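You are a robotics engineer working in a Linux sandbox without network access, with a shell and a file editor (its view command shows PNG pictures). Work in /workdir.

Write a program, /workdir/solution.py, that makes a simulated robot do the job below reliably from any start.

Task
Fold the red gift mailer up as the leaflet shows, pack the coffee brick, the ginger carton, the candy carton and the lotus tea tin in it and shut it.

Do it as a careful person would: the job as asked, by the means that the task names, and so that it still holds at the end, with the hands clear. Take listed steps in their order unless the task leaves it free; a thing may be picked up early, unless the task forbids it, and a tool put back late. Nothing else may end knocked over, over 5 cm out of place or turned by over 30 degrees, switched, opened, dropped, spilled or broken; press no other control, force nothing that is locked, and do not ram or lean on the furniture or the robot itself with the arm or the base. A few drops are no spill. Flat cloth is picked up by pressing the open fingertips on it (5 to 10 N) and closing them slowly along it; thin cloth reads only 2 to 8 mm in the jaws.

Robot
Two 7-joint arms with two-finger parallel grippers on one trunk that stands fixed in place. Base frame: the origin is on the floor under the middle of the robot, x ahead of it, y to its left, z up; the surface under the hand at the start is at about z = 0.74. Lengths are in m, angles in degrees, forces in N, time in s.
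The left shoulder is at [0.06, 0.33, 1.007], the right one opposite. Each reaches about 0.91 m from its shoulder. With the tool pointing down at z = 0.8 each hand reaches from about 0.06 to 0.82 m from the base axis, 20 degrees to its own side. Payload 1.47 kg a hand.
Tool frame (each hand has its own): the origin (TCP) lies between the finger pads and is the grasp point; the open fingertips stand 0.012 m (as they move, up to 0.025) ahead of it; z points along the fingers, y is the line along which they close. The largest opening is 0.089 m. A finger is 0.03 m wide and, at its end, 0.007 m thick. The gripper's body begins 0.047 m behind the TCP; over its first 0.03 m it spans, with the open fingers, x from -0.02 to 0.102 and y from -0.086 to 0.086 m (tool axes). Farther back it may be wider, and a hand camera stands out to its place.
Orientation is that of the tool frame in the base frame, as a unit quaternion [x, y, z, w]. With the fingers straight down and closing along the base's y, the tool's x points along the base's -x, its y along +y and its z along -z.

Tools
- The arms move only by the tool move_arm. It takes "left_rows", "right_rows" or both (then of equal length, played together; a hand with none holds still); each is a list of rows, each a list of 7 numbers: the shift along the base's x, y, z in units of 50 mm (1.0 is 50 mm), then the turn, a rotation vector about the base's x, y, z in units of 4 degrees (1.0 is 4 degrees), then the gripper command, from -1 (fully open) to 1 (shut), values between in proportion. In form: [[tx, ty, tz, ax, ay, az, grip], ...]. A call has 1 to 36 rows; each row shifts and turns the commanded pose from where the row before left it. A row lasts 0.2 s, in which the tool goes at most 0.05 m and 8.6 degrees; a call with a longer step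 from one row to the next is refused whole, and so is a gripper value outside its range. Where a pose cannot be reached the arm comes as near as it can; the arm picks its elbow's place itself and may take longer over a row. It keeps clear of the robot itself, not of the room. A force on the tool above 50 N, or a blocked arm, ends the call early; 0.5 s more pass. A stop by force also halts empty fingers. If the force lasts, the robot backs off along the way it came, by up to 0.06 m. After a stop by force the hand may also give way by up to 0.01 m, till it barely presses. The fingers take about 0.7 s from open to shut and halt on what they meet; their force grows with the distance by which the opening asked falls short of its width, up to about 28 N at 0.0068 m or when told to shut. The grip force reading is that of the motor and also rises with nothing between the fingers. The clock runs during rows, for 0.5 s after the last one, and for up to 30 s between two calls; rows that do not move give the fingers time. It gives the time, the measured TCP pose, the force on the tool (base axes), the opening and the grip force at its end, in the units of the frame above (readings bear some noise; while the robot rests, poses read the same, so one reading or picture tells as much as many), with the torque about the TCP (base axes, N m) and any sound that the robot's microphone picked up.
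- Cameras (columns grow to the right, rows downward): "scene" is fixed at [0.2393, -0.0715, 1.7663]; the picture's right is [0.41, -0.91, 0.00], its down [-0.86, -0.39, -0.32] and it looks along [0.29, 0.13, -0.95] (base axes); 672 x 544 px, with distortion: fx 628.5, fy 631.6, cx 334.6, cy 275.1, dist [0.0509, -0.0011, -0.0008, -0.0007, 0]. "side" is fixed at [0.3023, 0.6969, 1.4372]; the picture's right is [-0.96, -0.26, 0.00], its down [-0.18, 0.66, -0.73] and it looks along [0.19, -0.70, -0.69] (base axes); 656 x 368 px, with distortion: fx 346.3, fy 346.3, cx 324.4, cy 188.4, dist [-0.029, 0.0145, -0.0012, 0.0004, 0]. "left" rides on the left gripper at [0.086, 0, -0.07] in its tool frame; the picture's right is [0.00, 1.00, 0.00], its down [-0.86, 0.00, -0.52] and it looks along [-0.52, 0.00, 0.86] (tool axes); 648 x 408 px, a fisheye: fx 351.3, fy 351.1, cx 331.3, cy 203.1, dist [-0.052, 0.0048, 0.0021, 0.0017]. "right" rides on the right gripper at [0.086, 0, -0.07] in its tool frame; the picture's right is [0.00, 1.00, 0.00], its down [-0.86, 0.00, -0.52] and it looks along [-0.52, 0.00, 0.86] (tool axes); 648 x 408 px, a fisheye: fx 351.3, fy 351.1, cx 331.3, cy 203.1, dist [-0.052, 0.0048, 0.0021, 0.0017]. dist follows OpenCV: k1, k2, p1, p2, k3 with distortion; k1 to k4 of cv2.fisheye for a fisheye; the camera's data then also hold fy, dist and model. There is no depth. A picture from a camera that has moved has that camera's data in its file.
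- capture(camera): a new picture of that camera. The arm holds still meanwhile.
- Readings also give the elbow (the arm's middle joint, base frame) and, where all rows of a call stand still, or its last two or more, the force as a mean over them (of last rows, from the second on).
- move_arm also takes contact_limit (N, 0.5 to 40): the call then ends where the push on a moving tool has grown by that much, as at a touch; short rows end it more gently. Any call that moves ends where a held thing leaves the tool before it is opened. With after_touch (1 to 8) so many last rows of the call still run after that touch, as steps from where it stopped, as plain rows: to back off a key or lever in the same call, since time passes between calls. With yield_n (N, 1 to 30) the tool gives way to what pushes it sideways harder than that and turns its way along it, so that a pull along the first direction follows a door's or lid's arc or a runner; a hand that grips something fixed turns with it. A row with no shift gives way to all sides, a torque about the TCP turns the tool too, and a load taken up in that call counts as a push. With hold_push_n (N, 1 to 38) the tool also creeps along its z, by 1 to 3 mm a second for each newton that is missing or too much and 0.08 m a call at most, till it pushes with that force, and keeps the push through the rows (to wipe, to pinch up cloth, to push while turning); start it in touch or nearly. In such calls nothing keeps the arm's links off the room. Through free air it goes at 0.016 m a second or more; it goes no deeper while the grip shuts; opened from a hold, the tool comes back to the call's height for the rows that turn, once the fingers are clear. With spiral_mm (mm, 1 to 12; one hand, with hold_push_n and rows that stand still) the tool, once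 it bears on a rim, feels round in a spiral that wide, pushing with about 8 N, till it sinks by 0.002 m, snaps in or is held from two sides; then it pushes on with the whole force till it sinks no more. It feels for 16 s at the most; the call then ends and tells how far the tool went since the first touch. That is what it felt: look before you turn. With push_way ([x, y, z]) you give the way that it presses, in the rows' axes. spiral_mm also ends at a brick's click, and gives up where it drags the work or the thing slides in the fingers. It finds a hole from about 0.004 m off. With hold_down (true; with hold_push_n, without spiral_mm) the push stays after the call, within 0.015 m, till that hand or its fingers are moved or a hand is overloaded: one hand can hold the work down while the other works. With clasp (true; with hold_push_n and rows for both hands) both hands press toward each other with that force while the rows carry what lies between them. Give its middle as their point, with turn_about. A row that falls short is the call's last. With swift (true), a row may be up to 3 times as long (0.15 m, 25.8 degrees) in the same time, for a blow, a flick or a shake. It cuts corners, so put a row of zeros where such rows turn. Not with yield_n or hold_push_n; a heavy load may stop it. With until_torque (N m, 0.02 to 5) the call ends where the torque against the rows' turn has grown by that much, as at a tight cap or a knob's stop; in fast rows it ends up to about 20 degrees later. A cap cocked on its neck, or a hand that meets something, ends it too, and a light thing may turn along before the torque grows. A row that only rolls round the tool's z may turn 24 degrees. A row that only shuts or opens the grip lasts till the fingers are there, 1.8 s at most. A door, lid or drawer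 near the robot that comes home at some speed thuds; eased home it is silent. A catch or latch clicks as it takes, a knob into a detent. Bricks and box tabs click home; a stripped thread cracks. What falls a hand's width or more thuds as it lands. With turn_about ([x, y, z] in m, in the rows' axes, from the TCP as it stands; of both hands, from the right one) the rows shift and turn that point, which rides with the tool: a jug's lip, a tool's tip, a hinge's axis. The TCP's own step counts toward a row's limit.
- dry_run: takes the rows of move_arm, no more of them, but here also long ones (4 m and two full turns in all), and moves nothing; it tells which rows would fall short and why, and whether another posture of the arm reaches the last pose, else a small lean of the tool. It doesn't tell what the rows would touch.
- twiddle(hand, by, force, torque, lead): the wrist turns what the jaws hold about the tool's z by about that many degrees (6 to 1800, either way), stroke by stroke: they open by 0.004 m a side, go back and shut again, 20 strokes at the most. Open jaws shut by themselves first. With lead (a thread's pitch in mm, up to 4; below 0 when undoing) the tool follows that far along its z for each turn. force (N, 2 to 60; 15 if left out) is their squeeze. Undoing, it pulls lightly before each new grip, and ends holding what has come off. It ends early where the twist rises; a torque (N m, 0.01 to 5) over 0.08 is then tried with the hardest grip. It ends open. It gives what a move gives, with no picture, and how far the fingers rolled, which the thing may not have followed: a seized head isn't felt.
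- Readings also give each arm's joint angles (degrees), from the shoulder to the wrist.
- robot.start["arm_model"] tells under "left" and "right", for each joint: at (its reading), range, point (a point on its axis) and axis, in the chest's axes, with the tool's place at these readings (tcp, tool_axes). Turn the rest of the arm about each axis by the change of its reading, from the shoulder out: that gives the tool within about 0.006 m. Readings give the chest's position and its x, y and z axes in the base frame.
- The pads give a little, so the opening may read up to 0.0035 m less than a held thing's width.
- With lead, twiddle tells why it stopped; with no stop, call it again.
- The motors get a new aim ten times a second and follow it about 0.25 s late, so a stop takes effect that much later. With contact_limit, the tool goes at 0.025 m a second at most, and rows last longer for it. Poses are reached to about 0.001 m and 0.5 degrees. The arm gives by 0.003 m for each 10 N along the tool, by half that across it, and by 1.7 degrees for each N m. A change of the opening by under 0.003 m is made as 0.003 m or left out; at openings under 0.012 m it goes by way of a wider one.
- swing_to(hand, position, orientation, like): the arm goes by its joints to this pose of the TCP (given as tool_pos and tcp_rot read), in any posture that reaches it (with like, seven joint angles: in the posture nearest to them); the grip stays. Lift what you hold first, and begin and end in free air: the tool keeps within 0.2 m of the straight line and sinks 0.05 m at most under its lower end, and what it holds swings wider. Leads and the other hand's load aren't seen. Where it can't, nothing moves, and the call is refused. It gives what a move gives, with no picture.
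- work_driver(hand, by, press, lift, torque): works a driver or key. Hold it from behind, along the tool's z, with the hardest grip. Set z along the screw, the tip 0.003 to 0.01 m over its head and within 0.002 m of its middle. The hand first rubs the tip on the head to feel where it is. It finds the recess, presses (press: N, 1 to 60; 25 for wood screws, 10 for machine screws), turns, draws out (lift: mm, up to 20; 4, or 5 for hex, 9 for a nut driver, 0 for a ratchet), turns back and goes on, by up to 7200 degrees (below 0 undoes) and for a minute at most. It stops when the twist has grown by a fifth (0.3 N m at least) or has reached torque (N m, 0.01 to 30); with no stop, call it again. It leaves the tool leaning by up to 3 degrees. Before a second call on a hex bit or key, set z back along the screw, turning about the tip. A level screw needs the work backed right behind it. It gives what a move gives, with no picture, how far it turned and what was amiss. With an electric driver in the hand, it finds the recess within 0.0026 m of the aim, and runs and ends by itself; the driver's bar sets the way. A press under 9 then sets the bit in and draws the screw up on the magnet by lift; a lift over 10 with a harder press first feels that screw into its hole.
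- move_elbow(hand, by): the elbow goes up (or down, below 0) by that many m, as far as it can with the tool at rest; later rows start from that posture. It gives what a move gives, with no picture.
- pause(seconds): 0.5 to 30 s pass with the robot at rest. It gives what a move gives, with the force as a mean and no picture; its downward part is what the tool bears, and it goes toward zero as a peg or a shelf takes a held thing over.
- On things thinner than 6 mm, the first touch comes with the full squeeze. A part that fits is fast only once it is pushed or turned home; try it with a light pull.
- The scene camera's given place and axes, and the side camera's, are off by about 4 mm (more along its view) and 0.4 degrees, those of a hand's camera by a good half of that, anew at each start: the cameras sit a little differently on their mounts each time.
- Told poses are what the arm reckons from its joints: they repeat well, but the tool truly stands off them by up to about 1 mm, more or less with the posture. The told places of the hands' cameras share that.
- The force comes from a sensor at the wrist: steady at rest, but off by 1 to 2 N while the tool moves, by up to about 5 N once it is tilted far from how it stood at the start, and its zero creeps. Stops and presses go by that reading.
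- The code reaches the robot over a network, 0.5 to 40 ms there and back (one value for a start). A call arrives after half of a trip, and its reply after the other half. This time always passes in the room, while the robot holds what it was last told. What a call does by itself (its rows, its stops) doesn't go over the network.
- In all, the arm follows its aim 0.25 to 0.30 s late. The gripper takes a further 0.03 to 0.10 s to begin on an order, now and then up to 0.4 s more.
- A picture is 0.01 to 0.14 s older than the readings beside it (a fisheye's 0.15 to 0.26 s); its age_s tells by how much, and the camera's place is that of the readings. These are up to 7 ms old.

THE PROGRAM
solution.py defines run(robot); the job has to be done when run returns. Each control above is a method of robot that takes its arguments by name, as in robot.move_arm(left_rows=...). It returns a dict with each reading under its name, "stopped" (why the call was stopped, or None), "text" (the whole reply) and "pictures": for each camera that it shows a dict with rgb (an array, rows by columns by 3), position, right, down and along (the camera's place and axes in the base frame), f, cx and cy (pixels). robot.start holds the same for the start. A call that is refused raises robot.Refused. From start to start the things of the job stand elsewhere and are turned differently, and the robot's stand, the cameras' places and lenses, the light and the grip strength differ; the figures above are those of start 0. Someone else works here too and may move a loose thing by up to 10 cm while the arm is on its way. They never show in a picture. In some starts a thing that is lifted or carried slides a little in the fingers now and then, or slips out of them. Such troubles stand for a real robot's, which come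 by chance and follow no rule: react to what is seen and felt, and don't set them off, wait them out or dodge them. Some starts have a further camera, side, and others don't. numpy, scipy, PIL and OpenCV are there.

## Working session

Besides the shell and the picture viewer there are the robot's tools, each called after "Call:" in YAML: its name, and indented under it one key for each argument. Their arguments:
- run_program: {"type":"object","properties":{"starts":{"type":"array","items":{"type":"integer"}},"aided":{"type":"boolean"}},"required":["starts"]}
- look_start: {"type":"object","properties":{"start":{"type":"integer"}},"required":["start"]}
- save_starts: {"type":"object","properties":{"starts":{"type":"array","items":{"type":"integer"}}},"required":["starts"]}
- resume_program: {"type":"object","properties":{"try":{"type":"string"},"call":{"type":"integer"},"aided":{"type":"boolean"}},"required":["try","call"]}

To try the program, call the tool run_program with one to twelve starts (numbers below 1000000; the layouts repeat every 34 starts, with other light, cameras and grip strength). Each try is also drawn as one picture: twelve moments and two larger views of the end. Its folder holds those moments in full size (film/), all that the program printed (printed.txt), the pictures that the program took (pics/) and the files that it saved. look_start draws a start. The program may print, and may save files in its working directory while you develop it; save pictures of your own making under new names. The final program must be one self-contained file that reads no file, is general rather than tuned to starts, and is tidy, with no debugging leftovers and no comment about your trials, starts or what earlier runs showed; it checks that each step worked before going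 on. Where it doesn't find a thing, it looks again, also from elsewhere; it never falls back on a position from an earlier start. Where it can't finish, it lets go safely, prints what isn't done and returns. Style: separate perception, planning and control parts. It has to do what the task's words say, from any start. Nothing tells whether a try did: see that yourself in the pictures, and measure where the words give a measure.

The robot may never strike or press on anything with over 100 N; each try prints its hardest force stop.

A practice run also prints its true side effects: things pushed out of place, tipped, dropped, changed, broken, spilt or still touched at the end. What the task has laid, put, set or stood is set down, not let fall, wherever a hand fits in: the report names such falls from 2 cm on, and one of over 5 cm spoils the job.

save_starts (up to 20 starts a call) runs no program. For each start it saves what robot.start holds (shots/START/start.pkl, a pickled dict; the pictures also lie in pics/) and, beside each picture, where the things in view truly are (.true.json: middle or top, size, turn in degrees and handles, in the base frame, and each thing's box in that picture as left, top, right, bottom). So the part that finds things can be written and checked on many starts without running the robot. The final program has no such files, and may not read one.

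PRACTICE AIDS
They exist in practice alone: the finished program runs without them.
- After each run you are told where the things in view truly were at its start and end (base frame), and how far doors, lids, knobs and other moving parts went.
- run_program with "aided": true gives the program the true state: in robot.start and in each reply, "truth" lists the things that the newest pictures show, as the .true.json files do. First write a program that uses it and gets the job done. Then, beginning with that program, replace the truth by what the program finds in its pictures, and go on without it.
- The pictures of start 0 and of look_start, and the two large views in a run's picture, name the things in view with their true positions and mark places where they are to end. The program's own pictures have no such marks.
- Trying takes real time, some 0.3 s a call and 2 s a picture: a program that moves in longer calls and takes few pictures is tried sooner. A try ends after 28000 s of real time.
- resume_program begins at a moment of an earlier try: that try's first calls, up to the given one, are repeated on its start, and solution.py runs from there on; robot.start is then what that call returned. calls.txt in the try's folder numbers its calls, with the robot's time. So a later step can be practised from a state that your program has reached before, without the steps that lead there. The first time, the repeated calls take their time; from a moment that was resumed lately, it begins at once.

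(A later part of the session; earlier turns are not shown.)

Call:
resume_program:
  try: "065_start62"
  call: 213
  aided: true

```text
start 62: the program ran to its end; ended at 651 s after 460 calls; force stops 1, the hardest at 59 N; side effects: none; picture: runs/066_start62/film.png
truly, at the start (base frame, m): red gift mailer middle [0.552, 0.091, 0.741], turned -86.0 degrees; coffee brick middle [0.502, 0.396, 0.753], turned 123.0 degrees; red gift mailer inside top [0.556, 0.091, 0.743], turned -86.0 degrees; ginger carton middle [0.7, 0.356, 0.752], turned 31.0 degrees; candy carton middle [0.494, -0.384, 0.751], turned 148.0 degrees; lotus tea tin middle [0.726, -0.164, 0.753], turned -67.0 degrees; red gift mailer right front ear middle [0.473, -0.042, 0.741], turned to -0.0 degrees (shut 90.0, open 0.0); red gift mailer right wall top middle [0.565, -0.074, 0.741], turned to 0.0 degrees (shut 90.0, open 0.0); red gift mailer right inner wall middle [0.567, -0.107, 0.741], turned to 0.0 degrees (shut 90.0, open 0.0); red gift mailer right outer wall middle [0.562, -0.042, 0.741], turned to -0.0 degrees (shut 90.0, open 0.0); red gift mailer left front ear middle [0.454, 0.21, 0.741], turned to -0.0 degrees (shut 90.0, open 0.0); red gift mailer front wall middle [0.462, 0.084, 0.741], turned to 0.0 degrees (shut 90.0, open 0.0); red gift mailer right back ear middle [0.65, -0.029, 0.741], turned to 0.0 degrees (shut 90.0, open 0.0); red gift mailer left wall top middle [0.539, 0.256, 0.741], turned to 0.0 degrees (shut 90.0, open 0.0); red gift mailer left outer wall middle [0.542, 0.224, 0.741], turned to -0.0 degrees (shut 90.0, open 0.0); red gift mailer left inner wall middle [0.537, 0.288, 0.741], turned to 0.0 degrees (shut 90.0, open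 0.0)
truly, at the end (base frame, m): red gift mailer middle [0.491, 0.079, 0.741], turned -90.0 degrees; coffee brick middle [0.5, 0.419, 0.753], turned 90.0 degrees; red gift mailer inside top [0.495, 0.079, 0.743], turned -90.0 degrees; ginger carton middle [0.7, 0.356, 0.752], turned 31.0 degrees; candy carton middle [0.495, -0.42, 0.751], turned 90.0 degrees; lotus tea tin middle [0.643, -0.305, 0.753], turned 172.0 degrees; red gift mailer tuck flap middle [0.621, 0.079, 0.931], turned to -0.0 degrees (shut 90.0, open 0.0); red gift mailer left lid wing middle [0.588, 0.193, 0.854], turned to 0.1 degrees (shut 90.0, open 0.0); red gift mailer right lid wing middle [0.588, -0.035, 0.854], turned to 0.6 degrees (shut 90.0, open 0.0); red gift mailer lid middle [0.588, 0.079, 0.853], turned to -9.8 degrees (shut 90.0, open 0.0); red gift mailer right inner wall middle [0.491, -0.062, 0.791], turned to 75.0 degrees (shut 90.0, open 0.0); red gift mailer left back ear middle [0.532, 0.181, 0.775], turned to 86.7 degrees (shut 90.0, open 0.0); red gift mailer right front ear middle [0.452, -0.021, 0.774], turned to 88.6 degrees (shut 90.0, open 0.0); red gift mailer left front ear middle [0.453, 0.179, 0.774], turned to 89.9 degrees (shut 90.0, open 0.0); red gift mailer right back ear middle [0.532, -0.022, 0.775], turned to 86.6 degrees (shut 90.0, open 0.0); red gift mailer right wall top middle [0.491, -0.08, 0.768], turned to 35.8 degrees (shut 90.0, open 0.0)
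truly, parts that move: red gift mailer right front ear turns from 90 (shut) to 0 (open) degrees: -0 at the start, -28.6 to 156.5 on the way, 88.6 at the end; red gift mailer right wall top turns from 90 (shut) to 0 (open) degrees: 0 at the start, 0 to 66.5 on the way, 35.8 at the end; red gift mailer right inner wall turns from 90 (shut) to 0 (open) degrees: 0 at the start, 0 to 125.6 on the way, 75 at the end; red gift mailer right outer wall turns from 90 (shut) to 0 (open) degrees: -0 at the start, -0.1 to 90.4 on the way, 25.7 at the end; red gift mailer left front ear turns from 90 (shut) to 0 (open) degrees: -0 at the start, -6.8 to 158.2 on the way, 89.9 at the end; red gift mailer front wall turns from 90 (shut) to 0 (open) degrees: 0 at the start, 0 to 139.5 on the way, 80.7 at the end; red gift mailer right back ear turns from 90 (shut) to 0 (open) degrees: 0 at the start, -5.8 to 152.5 on the way, 86.6 at the end; red gift mailer left wall top turns from 90 (shut) to 0 (open) degrees: 0 at the start, -0.3 to 0.5 on the way, 0.5 at the end
NOT DONE fold the right side wall
```

```bash
cd /workdir; grep -v '^ ' runs/066_start62/log.txt | cut -c1-220 | head -70; ls runs/066_start62 runs/066_start62/pics | head -60
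```

```text
[back taken] t 301.2 ([0.488, 0.003, 0.742], -91.0, 0) F=81 B=82 L=-10 rf=88 rb=89
[ears pinched] t 308.7 ([0.488, 0.003, 0.742], -91.0, 0) rf=88 lf=90 rb=89 lb=90
[pushed] t 316.4 ([0.488, 0.004, 0.741], -91.0, 0) F=81 B=82 L=-10 rf=88 lf=91 lb=91
[pushed] t 318.1 ([0.488, 0.004, 0.741], -91.0, 0) F=86 B=87 L=-10 rf=88 lf=91 lb=91
[relaxed] t 319.4 ([0.489, 0.003, 0.742], -91.0, 0) F=86 B=87 L=-10 rf=88 lf=90 lb=90
[under] t 323.9 ([0.489, 0.004, 0.756], -91.0, 8) B=85 Lo=8 lf=90 lb=90
[over] t 329.1 ([0.488, 0.003, 0.741], -91.0, 0) Ro=90 Rt=66 Ri=25 rf=90 lf=90 rb=90 lb=90
<nearly> 89.9 63.9 112.1 tab x 93.0 z 3.6 ([0.488, 0.004, 0.743], 1) F [-0.2 -2.  -0.4] w 13.3 tip [98.3 -5.6  7.3] clicks 0
<pinched> 90.2 64.5 115.3 tab x 96.9 z 3.4 ([0.488, 0.005, 0.743], 1) F [-0.2 -3.3 -0.6] w 9.4 tip [98.9 -5.8  7.7] clicks 0
<drawn> 90.2 64.2 115.6 tab x 97.0 z 3.4 ([0.488, 0.001, 0.744], 1) F [ 0.2  2.3 -2.1] w 9.4 tip [103.2  -6.    8.8] clicks 0
<eased> 90.2 62.8 115.8 tab x 95.8 z 3.5 ([0.488, 0.001, 0.743], 1) F [ 0.2  1.1 -0.9] w 13.7 tip [104.   -5.6   9.4] clicks 0
<stroked> 90.3 62.6 117.1 tab x 96.9 z 3.5 ([0.488, 0.001, 0.742], 0) F [0.  2.4 1.6] w 14.0 tip [105.4  -4.7   4.4] clicks 0
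<opened> 89.4 56.8 110.1 tab x 84.1 z 5.9 ([0.489, 0.002, 0.742], 0) F [-0.2  0.7 -0.2] w 28.1 tip [99.9 -4.5  5. ] clicks 0
<seated> 45.4 36.0 71.3 tab x 92.5 z 77.7 ([0.488, 0.003, 0.742], 0) F [-0.1 -0.1  0.2] w 0.0 tip [99.4 -5.1 77.4] clicks 0
<nearly> 90.3 55.1 120.2 tab x 92.8 z 4.5 ([0.488, 0.004, 0.743], 1) F [-0.4 -1.4 -1.1] w 13.3 tip [98.4 -4.5  7.8] clicks 0
<pinched> 90.4 58.7 120.8 tab x 96.9 z 3.9 ([0.488, 0.005, 0.743], 0) F [-0.4 -2.4 -1.3] w 9.4 tip [99.8 -4.9  7.1] clicks 0
<drawn> 90.4 59.0 120.5 tab x 96.9 z 3.9 ([0.488, 0.0, 0.744], 1) F [ 0.4  2.5 -2. ] w 9.4 tip [103.7  -5.1   8.8] clicks 0
<eased> 90.4 58.8 119.5 tab x 95.7 z 3.9 ([0.488, 0.001, 0.743], 1) F [ 0.1  1.2 -0.8] w 14.8 tip [104.4  -4.6   8.5] clicks 0
<stroked> 90.4 60.1 119.5 tab x 97.0 z 3.8 ([0.488, 0.001, 0.742], 0) F [0.1 1.7 1.1] w 14.8 tip [105.8  -4.9   3.5] clicks 0
<opened> 89.5 55.1 112.2 tab x 84.6 z 6.0 ([0.489, 0.002, 0.742], 0) F [ 0.1  0.6 -0.4] w 28.1 tip [100.5  -4.5   5.4] clicks 0
<seated> 50.5 35.4 71.0 tab x 86.2 z 77.3 ([0.488, 0.003, 0.742], 0) F [ 0.  -0.1  0.1] w 0.0 tip [99.1 -4.7 77.9] clicks 0
<nearly> 90.4 54.9 121.1 tab x 93.5 z 4.4 ([0.488, 0.004, 0.743], 1) F [-0.2 -2.  -0.2] w 12.5 tip [98.9 -5.1  7.8] clicks 0
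<pinched> 90.4 58.3 121.2 tab x 97.0 z 4.0 ([0.489, 0.005, 0.743], 0) F [-0.4 -2.8 -0.1] w 9.4 tip [99.6 -4.6  7.5] clicks 0
<drawn> 90.4 58.6 120.9 tab x 97.0 z 4.0 ([0.488, 0.001, 0.744], 1) F [ 0.   2.1 -2.4] w 9.4 tip [103.5  -4.9   8.9] clicks 0
<eased> 90.4 58.0 119.8 tab x 95.2 z 4.0 ([0.488, 0.001, 0.742], 0) F [ 0.2  1.2 -0.8] w 14.4 tip [103.7  -4.7   8.7] clicks 0
<stroked> 90.4 59.9 119.5 tab x 96.8 z 3.8 ([0.488, 0.001, 0.742], 0) F [0.4 1.8 0.9] w 14.8 tip [105.6  -4.8   3.6] clicks 0
<opened> 89.5 55.0 112.2 tab x 84.5 z 6.0 ([0.488, 0.002, 0.742], 0) F [ 0.4  0.7 -0.3] w 27.7 tip [100.3  -5.1   4.9] clicks 0
<seated> 50.7 35.4 71.8 tab x 85.6 z 76.4 ([0.489, 0.003, 0.742], 0) F [-0.2 -0.3 -0.1] w 0.0 tip [99.  -5.5 77.7] clicks 0
Trouble: the tabs of a side wall did not click home
[trouble] t 401.0 ([0.488, 0.003, 0.742], -91.0, 0) Ro=74 Rt=37 Ri=72 rf=89 lf=90 rb=87 lb=90
[back taken] t 423.2 ([0.489, 0.073, 0.743], -91.0, 2) F=80 B=64 L=-10 Rt=20 Ri=70 rf=88 rb=72
[ears pinched] t 430.6 ([0.489, 0.074, 0.743], -91.0, 2) Rt=20 Ri=70 rf=88 lf=90 rb=72 lb=90
[pushed] t 438.8 ([0.489, 0.073, 0.741], -91.0, 0) F=83 B=65 L=-10 rf=88 lf=92 lb=92
[pushed] t 440.4 ([0.489, 0.073, 0.741], -91.0, 0) F=92 B=74 L=-10 rf=88 lf=91 lb=91
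[relaxed] t 441.8 ([0.489, 0.073, 0.742], -91.0, 0) F=92 B=74 L=-10 rf=88 lf=91 lb=91
[under] t 446.3 ([0.488, 0.075, 0.757], -91.0, 9) F=92 B=74 Ro=14 Rt=27 Ri=60 Lo=8 lf=90 lb=90
[over] t 451.5 ([0.489, 0.073, 0.742], -91.0, 0) Ro=14 Rt=27 Ri=60 rf=88 lf=90 rb=72 lb=90
<nearly> 11.5 28.1 59.1 tab x 157.4 z 76.8 ([0.489, 0.073, 0.742], 0) F [ 0.  -0.2 -0.1] w 13.3 tip [98.6 -4.5  8.1] clicks 0
<pinched> 12.1 28.1 59.1 tab x 156.6 z 77.3 ([0.489, 0.074, 0.742], 0) F [-0.3 -1.3  0.1] w 3.1 tip [99.2 -4.7  8.5] clicks 0
<drawn> 12.1 28.1 59.1 tab x 156.6 z 77.3 ([0.488, 0.071, 0.742], 0) F [ 0.6  2.5 -0.1] w 3.1 tip [103.3  -4.7   9.3] clicks 0
<eased> 11.7 26.4 55.8 tab x 162.4 z 77.4 ([0.489, 0.073, 0.742], 0) F [ 0.  -0.1 -0.1] w 14.0 tip [104.4  -4.3   9.1] clicks 0
<stroked> 4.1 26.7 56.7 tab x 170.7 z 69.0 ([0.489, 0.073, 0.741], 0) F [ 0.7 -0.5  1.9] w 14.0 tip [106.   -4.8   3.7] clicks 0
<opened> 7.0 26.8 56.8 tab x 167.0 z 72.3 ([0.489, 0.073, 0.741], 0) F [ 0.  -0.3  0.3] w 28.1 tip [100.2  -5.7   4.4] clicks 0
<seated> 12.2 26.8 56.8 tab x 160.3 z 77.8 ([0.488, 0.073, 0.742], 0) F [ 0.1 -0.1 -0.1] w 0.0 tip [100.2  -5.5  77.5] clicks 0
<nearly> 48.3 55.3 65.6 tab x 82.1 z 63.3 ([0.489, 0.075, 0.741], 0) F [-1.1 -1.1 17.4] w 37.4 tip [95.1 -3.1 19. ] clicks 0
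<pinched> 47.5 54.7 66.6 tab x 82.9 z 63.2 ([0.489, 0.075, 0.741], 0) F [-1.4 -2.4 17.8] w 37.4 tip [95.8 -3.1 18.8] clicks 0
<drawn> 42.2 51.1 72.2 tab x 88.6 z 62.9 ([0.489, 0.075, 0.741], 0) F [ 0.  -1.5 13.8] w 37.1 tip [101.8  -3.1  18.2] clicks 0
<eased> 37.6 45.4 79.8 tab x 93.6 z 61.9 ([0.489, 0.074, 0.741], 0) F [-0.1 -1.8 15.8] w 30.0 tip [102.2  -2.8  19.3] clicks 0
<stroked> 37.4 45.2 80.1 tab x 93.8 z 61.8 ([0.489, 0.074, 0.741], 0) F [-3.5 -6.3 27.2] w 30.0 tip [102.1  -2.5  19.1] clicks 0
<opened> 38.0 44.9 80.3 tab x 93.3 z 61.8 ([0.489, 0.075, 0.741], 0) F [-3.2 -9.7 24.9] w 34.3 tip [98.7 -2.3 18.7] clicks 0
<seated> 23.2 35.2 71.5 tab x 122.7 z 76.5 ([0.489, 0.073, 0.742], 0) F [ 0.2 -0.6 -0.3] w 0.0 tip [99.3 -5.8 77.6] clicks 0
Trouble: a move was stopped: stopped in row 8 (right hand): the force on the tool passed its limit at 59 N (the readings are from after the stop); the commanded pose is now the measured one
[trouble] t 515.0 ([0.49, 0.077, 0.742], -91.0, 0) Ro=29 Rt=47 Ri=83 rf=89 lf=91 rb=92 lb=91
[back taken] t 537.6 ([0.49, 0.079, 0.742], -90.0, 0) F=80 B=80 L=-10 Ro=8 Rt=48 Ri=107 rf=88 rb=90
[ears pinched] t 545.0 ([0.49, 0.079, 0.742], -90.0, 0) Ro=8 Rt=48 Ri=107 rf=88 lf=90 rb=90 lb=90
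[pushed] t 552.7 ([0.491, 0.079, 0.741], -90.0, 0) F=81 B=80 L=-10 rf=88 lf=91 lb=91
[pushed] t 554.2 ([0.491, 0.079, 0.741], -90.0, 0) F=88 B=87 L=-10 rf=88 lf=90 lb=90
[relaxed] t 555.6 ([0.491, 0.079, 0.742], -90.0, 0) F=89 B=87 L=-10 rf=88 lf=90 lb=90
[under] t 560.0 ([0.491, 0.081, 0.757], -90.0, 8) B=87 Ro=12 Rt=35 Ri=71 Lo=8 lf=90 lb=90
[over] t 565.1 ([0.491, 0.079, 0.742], -90.0, 0) Ro=13 Rt=35 Ri=71 rf=88 lf=90 rb=87 lb=90
<nearly> 8.9 34.6 71.3 tab x 141.5 z 69.6 ([0.491, 0.079, 0.742], 0) F [ 0.8 -0.2  0.4] w 12.9 tip [98.4 -5.1  8.3] clicks 0
<pinched> 9.1 34.6 71.5 tab x 141.0 z 69.7 ([0.491, 0.08, 0.742], 0) F [ 0.4 -1.2 -0. ] w 3.1 tip [98.8 -5.3  8.5] clicks 0
<drawn> 8.3 34.2 71.4 tab x 142.5 z 69.3 ([0.49, 0.076, 0.743], 0) F [ 1.3  2.2 -0.2] w 3.1 tip [103.5  -5.5   9.9] clicks 0
<eased> 8.0 32.3 68.3 tab x 147.9 z 70.8 ([0.491, 0.078, 0.742], 0) F [ 0.7 -0.4 -0.2] w 14.0 tip [104.6  -5.1   9.4] clicks 0
<stroked> 3.0 32.3 70.9 tab x 151.1 z 66.0 ([0.491, 0.079, 0.742], 0) F [ 1.3 -0.5  1.2] w 14.0 tip [106.   -5.4   3.6] clicks 0
<opened> 4.4 31.7 68.6 tab x 152.5 z 67.9 ([0.491, 0.079, 0.742], 0) F [ 0.6 -0.2 -0.1] w 28.1 tip [100.1  -5.1   4.9] clicks 0
seated ?
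<nearly> 9.1 58.9 123.1 tab x 105.3 z 5.5 ([0.491, 0.079, 0.742], 0) F [0.4 0.6 0.9] w 12.9 tip [98.8 -5.1  7.9] clicks 0
<pinched> 13.5 59.2 121.9 tab x 104.7 z 6.5 ([0.491, 0.08, 0.742], 0) F [ 0.4 -1.1  0.5] w 2.7 tip [99.4 -5.1  8.3] clicks 0
<drawn> 13.5 59.0 122.5 tab x 104.9 z 6.1 ([0.49, 0.076, 0.742], 0) F [ 0.9  2.8 -0.1] w 3.1 tip [103.9  -5.5   9.2] clicks 0
runs/066_start62:
calls.txt
film
film.png
log.txt
pics
printed.txt
solution.py
survey.pkl

runs/066_start62/pics:
249_right.json
249_right.png
255_side.json
255_side.png
256_scene.json
256_scene.png
257_left.json
257_left.png
258_right.json
258_right.png
259_scene.json
259_scene.png
264_side.json
264_side.png
265_scene.json
265_scene.png
271_side.json
271_side.png
272_left.json
272_left.png
273_right.json
273_right.png
274_scene.json
274_scene.png
276_side.json
276_side.png
277_left.json
277_left.png
278_right.json
278_right.png
279_scene.json
279_scene.png
281_side.json
281_side.png
282_scene.json
282_scene.png
285_side.json
285_side.png
288_side.json
288_side.png
291_side.json
291_side.png
292_scene.json
292_scene.png
293_right.json
293_right.png
295_side.json
295_side.png
296_scene.json
```

```bash
cd /workdir; cat src/c_control.py; cat dev/real.py
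```

```text
# ======================================================================================
# Control
# ======================================================================================

# Joint angles from which an arm stays clear of its limits; the camera's bearing is added to the last one.
ELBOW_UP = (-10, 5, 10, 112, 0, 72, -180)
ELBOW_OUT = (-70, 60, 95, 125, -50, 70, -130)
ELBOW_WIDE = (-60, 88, 95, 115, -60, 80, -125)
ELBOW_LOW = (-81, 90, 116, 124, -48, 81, -132)


class Arms:
    """Moves the hands through tool poses and keeps track of what they were told."""

    def __init__(self, robot):
        self.robot = robot
        self.reading, self.clicks = robot.start, 0
        self.aim = {side: self.pose(side) for side in SIDES}
        self.asked = {side: self.gap(side) if self.gap(side) > 11 else 0.0 for side in SIDES}

    def pose(self, side):
        pose = shift(*np.multiply(self.reading[NAME[side] + "_tool_pos"], 1000))
        pose[:3, :3] = Rotation.from_quat(self.reading[NAME[side] + "_tcp_rot"]).as_matrix()
        return pose

    def gap(self, side):
        return 1000 * self.reading[NAME[side] + "_grip_width"]

    def force(self, side):
        steady = self.reading.get(NAME[side] + "_mean force")
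        return np.array(self.reading[NAME[side] + "_wrist_force"] if steady is None else steady)

    def _row(self, side, move=(0, 0, 0), spin=(0, 0, 0)):
        grip = np.clip(1 - 2 * self.asked[side] / FULL_GAP, -1, 1)
        return [*(float(v) / 50 for v in move), *(float(v) / 4 for v in spin), float(grip)]

    def _play(self, rows, **options):
        self.reading = self.robot.move_arm(**{NAME[side] + "_rows": rows[side] for side in rows}, **options)
        self.clicks += (self.reading.get("heard") or "").count("click")
        return self.reading["stopped"]

    def _rows(self, paths, pace, spin_pace, settle):
        """Rows for all hands, and for each row the number of the waypoint that it leads to."""
        rows, leads = {side: [] for side in paths}, []
        for index in range(max(map(len, paths.values()))):
            legs, count = {}, 1
            for side, path in paths.items():
                goal = path[min(index, len(path) - 1)]
                goal, self.asked[side] = goal if isinstance(goal, tuple) else (goal, self.asked[side])
                legs[side] = goal[:3, 3] - self.aim[side][:3, 3], rotation_between(self.aim[side], goal)
                count = max(count, np.linalg.norm(legs[side][0]) / pace, np.linalg.norm(legs[side][1]) / spin_pace)
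                self.aim[side] = goal
            count = int(np.ceil(count - 1e-6))
            leads += [index] * count
            for side, (move, spin) in legs.items():
                rows[side] += [self._row(side, move / count, spin / count)] * count
        for side in rows:
            rows[side] += [self._row(side)] * settle
        return rows, leads + leads[-1:] * settle

    def move(self, paths, pace=45.0, spin_pace=8.4, settle=0, carrying=False):
        """Play the hands' paths together; a waypoint is a pose or a (pose, opening) pair."""
        for attempt in range(3):
            rows, leads = self._rows(paths, pace, spin_pace, settle)
            for first in range(0, len(leads), 36):
                stopped = self._play({side: rows[side][first:first + 36] for side in rows})
                if stopped:
                    break
            else:
                goals = {side: [self.aim[side]] for side in paths}
                try:
                    return self._check_arrival(paths, settle)
                except Trouble:
                    if attempt:
                        raise
                    paths = goals
                    continue
            self.aim.update({side: self.pose(side) for side in paths})
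            if "left the tool" not in stopped:
                raise Trouble("a move was stopped: " + stopped)
            if carrying:
                raise Slipped(stopped)
            paths = {side: self._rest_of(side, path) for side, path in paths.items()}
        raise Trouble("a move was stopped again and again")

    def _rest_of(self, side, path):
        places = [(goal[0] if isinstance(goal, tuple) else goal)[:3, 3] for goal in path]
        return path[int(np.argmin(np.linalg.norm(places - self.aim[side][:3, 3], axis=1))):]

    def _check_arrival(self, sides, settled=False):
        """Make sure that the hands got there; a free hand at rest also shows where its aim truly lies."""
        for side in sides:
            pose = self.pose(side)
            miss = np.linalg.norm(pose[:3, 3] - self.aim[side][:3, 3])
            twist = np.linalg.norm(rotation_between(pose, self.aim[side]))
            if miss > 4 + 0.8 * np.linalg.norm(self.force(side)) or twist > 4:
                self.aim[side] = pose
                raise Trouble(f"the {NAME[side]} hand fell short of a pose by {miss:.0f} mm and {twist:.0f} degrees")
            if settled and np.linalg.norm(self.force(side)) < 2.5:
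                self.aim[side] = blend(self.aim[side], pose, 0.5)

    def go(self, side, *path, **options):
        self.move({side: list(path)}, **options)

    def feel(self, goals, newtons):
        """Go straight toward poses until a tool meets something; tells whether one did."""
        rows, leads = self._rows({side: [goal] for side, goal in goals.items()}, 4.0, 8.4, 0)
        for first in range(0, len(leads), 36):
            if self._play({side: rows[side][first:first + 36] for side in rows}, contact_limit=newtons):
                self.aim.update({side: self.pose(side) for side in goals})
                return True
        return False

    def grip(self, gaps):
        """Open or shut the fingers where the hands stand."""
        self.asked.update(gaps)
        self._play({side: [self._row(side)] * 2 for side in gaps})

    def holds(self, side, thickness=CARD):
        return -2 < self.gap(side) - thickness < 2.5

    def pinch(self, sides, what, thickness=CARD):
        """Shut the fingers on a part of the mailer and make sure that they have it."""
        self.grip(dict.fromkeys(sides, 0))
        require(all(self.holds(side, thickness) for side in sides), f"the fingers missed {what}")

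    def press(self, side, newtons, rows=8):
        """Bear down with the fingertips, and keep doing so while the other hand works."""
        self._play({side: [self._row(side)] * rows}, hold_push_n=newtons, push_way=[0.0, 0.0, -1.0], hold_down=True)
        self.aim[side] = self.pose(side)

    def lift_off(self, side):
        """End a press by rising clear of it."""
        self._play({side: [self._row(side, move=25 * Z)] * 2 + [self._row(side)]})
        self.aim[side] = self.pose(side)

    def swing(self, side, pose, posture=ELBOW_OUT):
        """Go to a pose through free air, into the posture nearest to the given one."""
        joints = (*posture[:6], posture[6] + bearing(pose, side))
        try:
            self.reading = self.robot.swing_to(
                hand=NAME[side], position=(pose[:3, 3] / 1000).tolist(),
                orientation=Rotation.from_matrix(pose[:3, :3]).as_quat().tolist(), like=[float(a) for a in joints])
        except self.robot.Refused:
            return self.go(side, pose)
        self.aim[side] = pose
        self._check_arrival([side])

    def stand(self, poses, posture=ELBOW_OUT):
        """Bring the hands to rest in free air, each in a good posture."""
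        self.move({side: [pose] for side, pose in poses.items()})
        for side, pose in poses.items():
            self.swing(side, pose, posture)

    def relax(self, side):
        """Take the strain out of an arm that bears on something."""
        self.go(side, shift(*(self.pose(side) - self.aim[side])[:3, 3]) @ self.aim[side], settle=1)

    def wait(self, seconds):
        self.reading = self.robot.pause(seconds=seconds)

    def withdraw(self):
        """Lower what the hands hold until it rests on something, let go and back away upward."""
        self.wait(0.5)
        self.aim = {side: self.pose(side) for side in SIDES}
        holding = [side for side in SIDES if self.gap(side) > self.asked[side] + 1.5]
        if holding:
            drop = min(self.aim[side][2, 3] for side in holding) - TABLE - 25
            self.feel({side: raised(self.aim[side], -max(drop, 1)) for side in holding}, 4)
            self.grip({side: min(FULL_GAP, self.gap(side) + (6 if self.gap(side) > 30 else 20)) for side in holding})
        for side in SIDES:
            clear = backed(self.aim[side], 60)
            with suppress(Trouble):
                self.go(side, clear, raised(clear, max(0, TABLE + 280 - clear[2, 3])), pace=15)


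import builtins,pickle
LOGF=open('log.txt','w')
def log(*a,**k): builtins.print(*a,file=LOGF,flush=True)
print=log
def keep(tag):
    pickle.dump(dict(mounts=eyes.mounts,box=eyes.mailer.box,angles=eyes.mailer.angles,goods=eyes.goods,table=vars(eyes.table),asked=ARMS.asked,aim=ARMS.aim),open(tag+'.pkl','wb')); print('KEPT',tag,ARMS.reading['time'])
def restore(path):
    d=pickle.load(open('/workdir/runs/'+path+'.pkl','rb')); eyes.mounts=d['mounts']; eyes.mailer=Mailer(d['box'],d['angles']); eyes.goods=d['goods']; eyes.table=Table.__new__(Table); vars(eyes.table).update(d['table']); ARMS.asked=d['asked']; ARMS.aim=d['aim']
np.set_printoptions(precision=1,suppress=True,linewidth=200)
SH={'front wall':'F','back wall':'B','lid':'L','tuck flap':'T','right outer wall':'Ro','right wall top':'Rt','right inner wall':'Ri','left outer wall':'Lo','left wall top':'Lt','left inner wall':'Li','right front ear':'rf','left front ear':'lf','right back ear':'rb','left back ear':'lb','right lid wing':'rw','left lid wing':'lw'}
CAMS=['side']; INBOX=False
def truth(cams=None):
    T={}
    for c in cams or CAMS:
        for t in ROBOT.capture(camera=c).get('truth',[]): T[t['name']]=t
    return T
def note(tag,cams=None):
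    T=truth(['side','scene','left','right'] if INBOX else cams); LAST.update(T); m=T.get('red gift mailer'); r=ARMS.reading
    print(f'[{tag}] t',r['time'],(m['centre'],m['yaw'],m['tilt']) if m else None,' '.join(f"{v}={T['red gift mailer '+k]['now']:.0f}" for k,v in SH.items() if 'red gift mailer '+k in T and abs(T['red gift mailer '+k]['now'])>1.5))
    INBOX and inbox()
    print('    ',' | '.join(f"{NAME[s][0]} F{ARMS.force(s)} w{ARMS.gap(s):.1f} "+' '.join('%.0f'%a for a in r[NAME[s]+'_joint angles']) for s in SIDES))
    return T
def tb():
    for c in('scene','side','left','right'):
        t=truth([c]).get('red gift mailer')
        if t: return on_table(t['centre'][0]*1e3,t['centre'][1]*1e3,t['yaw'])
def tg(name):
    for c in('scene','side','left','right'):
        t=truth([c]).get(name)
        if t: return on_table(t['centre'][0]*1e3,t['centre'][1]*1e3,t['yaw'])
LAST={}
def inhand(grip,side):
    t=LAST.get(grip.name)
    if t:
        e=ARMS.pose(side)@inverse(grip.pose); c=apply(inverse(e),np.array(t['centre'])*1e3)-(0,0,GOODS[grip.name][2]/2)
        print('   inhand',grip.name,c,'yaw %.0f'%wrap(t['yaw']-yaw_of(e),180),'tilt',t['tilt'])
def inbox():
    m=LAST.get('red gift mailer')
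    if m:
        b=on_table(m['centre'][0]*1e3,m['centre'][1]*1e3,m['yaw'])
        print('   inbox',' | '.join('%s %s %.0f/%s'%(n[:3],apply(inverse(b),np.array(LAST[n]['centre'])*1e3),wrap(LAST[n]['yaw']-m['yaw'],180),LAST[n]['tilt']) for n in GOODS if n in LAST and np.hypot(*apply(inverse(b),np.array(LAST[n]['centre'])*1e3)[:2])<150))
KEY={'front':'front wall','back':'back wall','lid':'lid','tuck':'tuck flap'}
def tname(p): return 'red gift mailer '+(KEY[p] if p in KEY else NAME[p[1]]+' '+{'outer':'outer wall','inner':'inner wall','strip':'wall top','wing':'lid wing'}.get(p[0],p[0]))
def report(tag,what,fit,extra=()):
    if isinstance(what,Mailer):
        t=LAST.get('red gift mailer'); f=figures_of(what.box)
        e=np.array([f[0]-t['centre'][0]*1e3,f[1]-t['centre'][1]*1e3,wrap(f[2]-t['yaw'])]) if t else None
        ang=' '.join('%s=%.0f(%s)'%(SH[tname(p)[16:]],what.angles[p],'%.0f'%LAST[tname(p)]['now'] if tname(p) in LAST else '?') for p in dict(extra))
        print('   see',tag,f,'err',e,ang,'n',fit.support,'%.2f'%fit.share)
    else:
        t=LAST.get(tag); f=np.array([*what[:2,3],yaw_of(what)])
        e=np.array([f[0]-t['centre'][0]*1e3,f[1]-t['centre'][1]*1e3,0 if 'tin' in tag else wrap(f[2]-t['yaw'],180)]) if t else None
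        print('   see',tag,f,'err',e,'n',fit.support,'%.2f'%fit.share,'like %.2f'%extra)
KEYS=[]
class Spy:
    def __init__(s,r): s.r=r; s.start=r.start; s.Refused=r.Refused
    def __getattr__(s,k):
        f=getattr(s.r,k)
        def g(**kw):
            r=f(**kw); t=r.get('text','')
            LAST.update({t['name']:t for t in r.get('truth') or []}) if k=='capture' else LAST.clear()
            if k!='capture':
                odd=[l for l in t.split('\n') if l and not l.startswith(('time','left_','right_','chest','truth','truly')) and 'joints allow' not in l]
                if odd and 'heard' in t and not KEYS: KEYS.append(1); print('KEYS',[(k,v) for k,v in r.items() if 'heard' in k or 'sound' in k])
                if odd: print('   >>',r.get('time'),' / '.join(odd)[:330])
            return r
        return g
_ca=Arms._check_arrival
def _check(self,sides,settled=False):
    for s in sides:
        d=self.pose(s)[:3,3]-self.aim[s][:3,3]; f=np.linalg.norm(self.force(s))
        if np.linalg.norm(d)>2+0.6*f: print('   miss',NAME[s],self.reading['time'],d,'F %.1f'%f,[l for l in self.reading['text'].split('\n') if 'allow' in l or 'short' in l])
    _ca(self,sides,settled)
Arms._check_arrival=_check
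def run(robot):
    global ROBOT,ARMS,eyes
    ROBOT=Spy(robot); ARMS=Arms(ROBOT); eyes=Eyes(ROBOT,ARMS)
    try: main(ARMS)
    except Trouble as e: print('TROUBLE',e); builtins.print('TROUBLE',e); note('trouble')
    finally:
        if RECORD: dump()
REC=[]
_look=Eyes.look
def _rec(self,*sides,scene=False):
    V=_look(self,*sides,scene=scene)
    if RECORD:
        for v in V: REC.append(dict(cam=v.camera,pic=v.lens,hands={s:self.arms.pose(s) for s in SIDES},gaps={s:self.arms.gap(s) for s in SIDES},truth=dict(LAST),t=self.arms.reading['time']))
    return V
Eyes.look=_rec; RECORD=True
def dump(name='survey.pkl'):
    import pickle; pickle.dump(REC,open(name,'wb'))
def wall(tag,side):
    T=truth(['side','scene',NAME[side]]); n='red gift mailer '+NAME[side]; m=T.get('red gift mailer')
    try: o,t,i=(T[n+k]['now'] for k in(' outer wall',' wall top',' inner wall'))
    except KeyError: print(tag,'?'); return
    x=SIDE_X+59.1*cos(o)+6.8*cos(o+t)+60*cos(o+t+i); z=MID+59.1*sin(o)+6.8*sin(o+t)+60*sin(o+t+i)
    print('<%s> %.1f %.1f %.1f tab x %.1f z %.1f'%(tag,o,t,i,x,z),m and (m['centre'],m['tilt']),'F',ARMS.force(side),'w %.1f'%ARMS.gap(side),'tip',apply(inverse(eyes.mailer.box)@ARMS.pose(side),(0,0,finger_reach(ARMS.gap(side)))),'clicks',ARMS.clicks)

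def job(first=0,last=99):
    for i,(name,step) in list(enumerate(STEPS.items()))[first:last]:
        if not carry_out(ARMS,eyes,step):
            log('NOT DONE',name); builtins.print('NOT DONE',name); return
        keep('s%d'%(i+1))
    builtins.print('done')
```

```bash
cd /workdir; ls old old/src5; grep -n "def latch_side" -A28 old/src5/f_fold.py; grep -n "def fold_side" -A40 old/src5/f_fold.py | head -70; ls runs | tail -60 | tr '\n' ' '
```

```text
old:
src1
src2
src3
src4
src5

old/src5:
a_geometry.py
b_vision.py
c_control.py
d_goods.py
e_blank.py
f_fold.py
f_pack.py
g_lid.py
273:def latch_side(arms, box, side):
274-    """Draw the inner wall down and stroke it until its two tabs click into the floor; tells whether they did."""
275-    def go(*places, **options):
276-        arms.go(side, *(straddle(box, side, *place) for place in places), **options)
277-
278-    clicks = arms.clicks + 2
279-    go((63, 119, 52), (65, 109, 48), (68, 108, 36), (73, 108, 20), (76, 108, 6), pace=8)
280-    go((80, 106, 6), (84, 105.5, 6), (88, 105, 7), (92, 105, 8), settle=1)
281-    wall("nearly", side)
282-    for inner in (98, 100, 96):
283-        go((94, 107, 10), (inner, inner + 13, 10), pace=2, settle=2)
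284-        go((inner, inner + 13, 4), pace=2, settle=2)
285-        wall("stroked", side)
286-        if arms.clicks >= clicks:
287-            break
288-    go((86, 114, 5), settle=1)
289-    go((86, 114, 78))
290-    seat_side(arms, box, side)
291-    wall("seated", side)
292-    return arms.clicks >= clicks
293-
294-
295-def seat_side(arms, box, side):
296-    """Press on a rolled wall's top until its tabs are home."""
297-    def tip(z):
298-        return box @ tool((side * 99, -5, z), -Z, -Y), 0
299-
300-    arms.go(side, tip(78), tip(70), settle=2)
301-    free, z = arms.force(side), 62
308:def fold_side(arms, box, side):
309-    roll_side(arms, box, side)
310-    for _ in range(3):
311-        if latch_side(arms, box, side):
312-            return
313-        regather_side(arms, box, side)
314-    raise Trouble("the tabs of a side wall did not click home")
315-
316-
317-def on_side(box, side, z=32):
318-    return box @ tool((side * 100, -5, z), -Z, -Y, 9)
319-
320-
321-def take_side(arms, box, side):
322-    """Pinch a finished side wall from above."""
323-    arms.go(side, (on_side(box, side, 78), 30), settle=1)
324-    arms.go(side, on_side(box, side), pace=25)
325-    arms.pinch([side], "a side wall", 9)
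326-
327-
328-def fold_tray(arms, eyes):
329-    box = eyes.mailer.box
330-    arms.stand({LEFT: FACING @ tool((-200, 420, 200), -Z, -Y)}, ELBOW_WIDE)
331-    arms.stand({RIGHT: FACING @ tool((200, 420, 200), -Z, -Y)})
332-    lift_ear(arms, box, RIGHT)
333-    note("ear lifted")
334-    pinch_ear(arms, box, RIGHT)
335-    note("ear pinched")
336-    near = min(box, TRAY, key=lambda place: place[0, 3])
337-    raise_front(arms, box, near, RIGHT)
338-    raise_back(arms, eyes, near, TRAY, RIGHT)
339-    set_back(arms, TRAY, RIGHT)
340-    arms.go(RIGHT, raised(arms.aim[RIGHT], 40))
341-    arms.stand({LEFT: beside(TRAY, LEFT), RIGHT: before(TRAY, RIGHT)})
342-    eyes.mailer = Mailer(TRAY @ shift(y=-12), {"front": 77, "back": 75, "lid": -10})
343-    box = eyes.find_mailer(eyes.look(*SIDES, scene=True), {"front": 8, "back": 8, "lid": 10, ("front ear", RIGHT): 10}).box
344-    take_front(arms, box, LEFT)
345-    fold_ears(arms, box, RIGHT)
346-    arms.stand({RIGHT: beside(box, RIGHT)})
347-    take_front(arms, box, RIGHT)
348-    leave(arms, LEFT)
052_start33 053_start12 053_start17 053_start21 053_start3 053_start30 053_start7 054_start12 054_start17 054_start21 054_start3 054_start30 054_start7 055_start34 055_start35 055_start38 055_start39 055_start40 055_start41 055_start42 055_start43 055_start44 055_start45 055_start47 056_start12 056_start17 056_start3 056_start30 056_start48 056_start7 057_start17 058_start17 059_start17 060_start17 061_start46 061_start49 061_start50 061_start52 061_start54 061_start57 061_start58 061_start60 061_start61 061_start62 061_start63 061_start66 062_start54 063_start54 064_start60 065_start21 065_start3 065_start37 065_start46 065_start54 065_start55 065_start60 065_start61 065_start62 065_start63 066_start62 
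```

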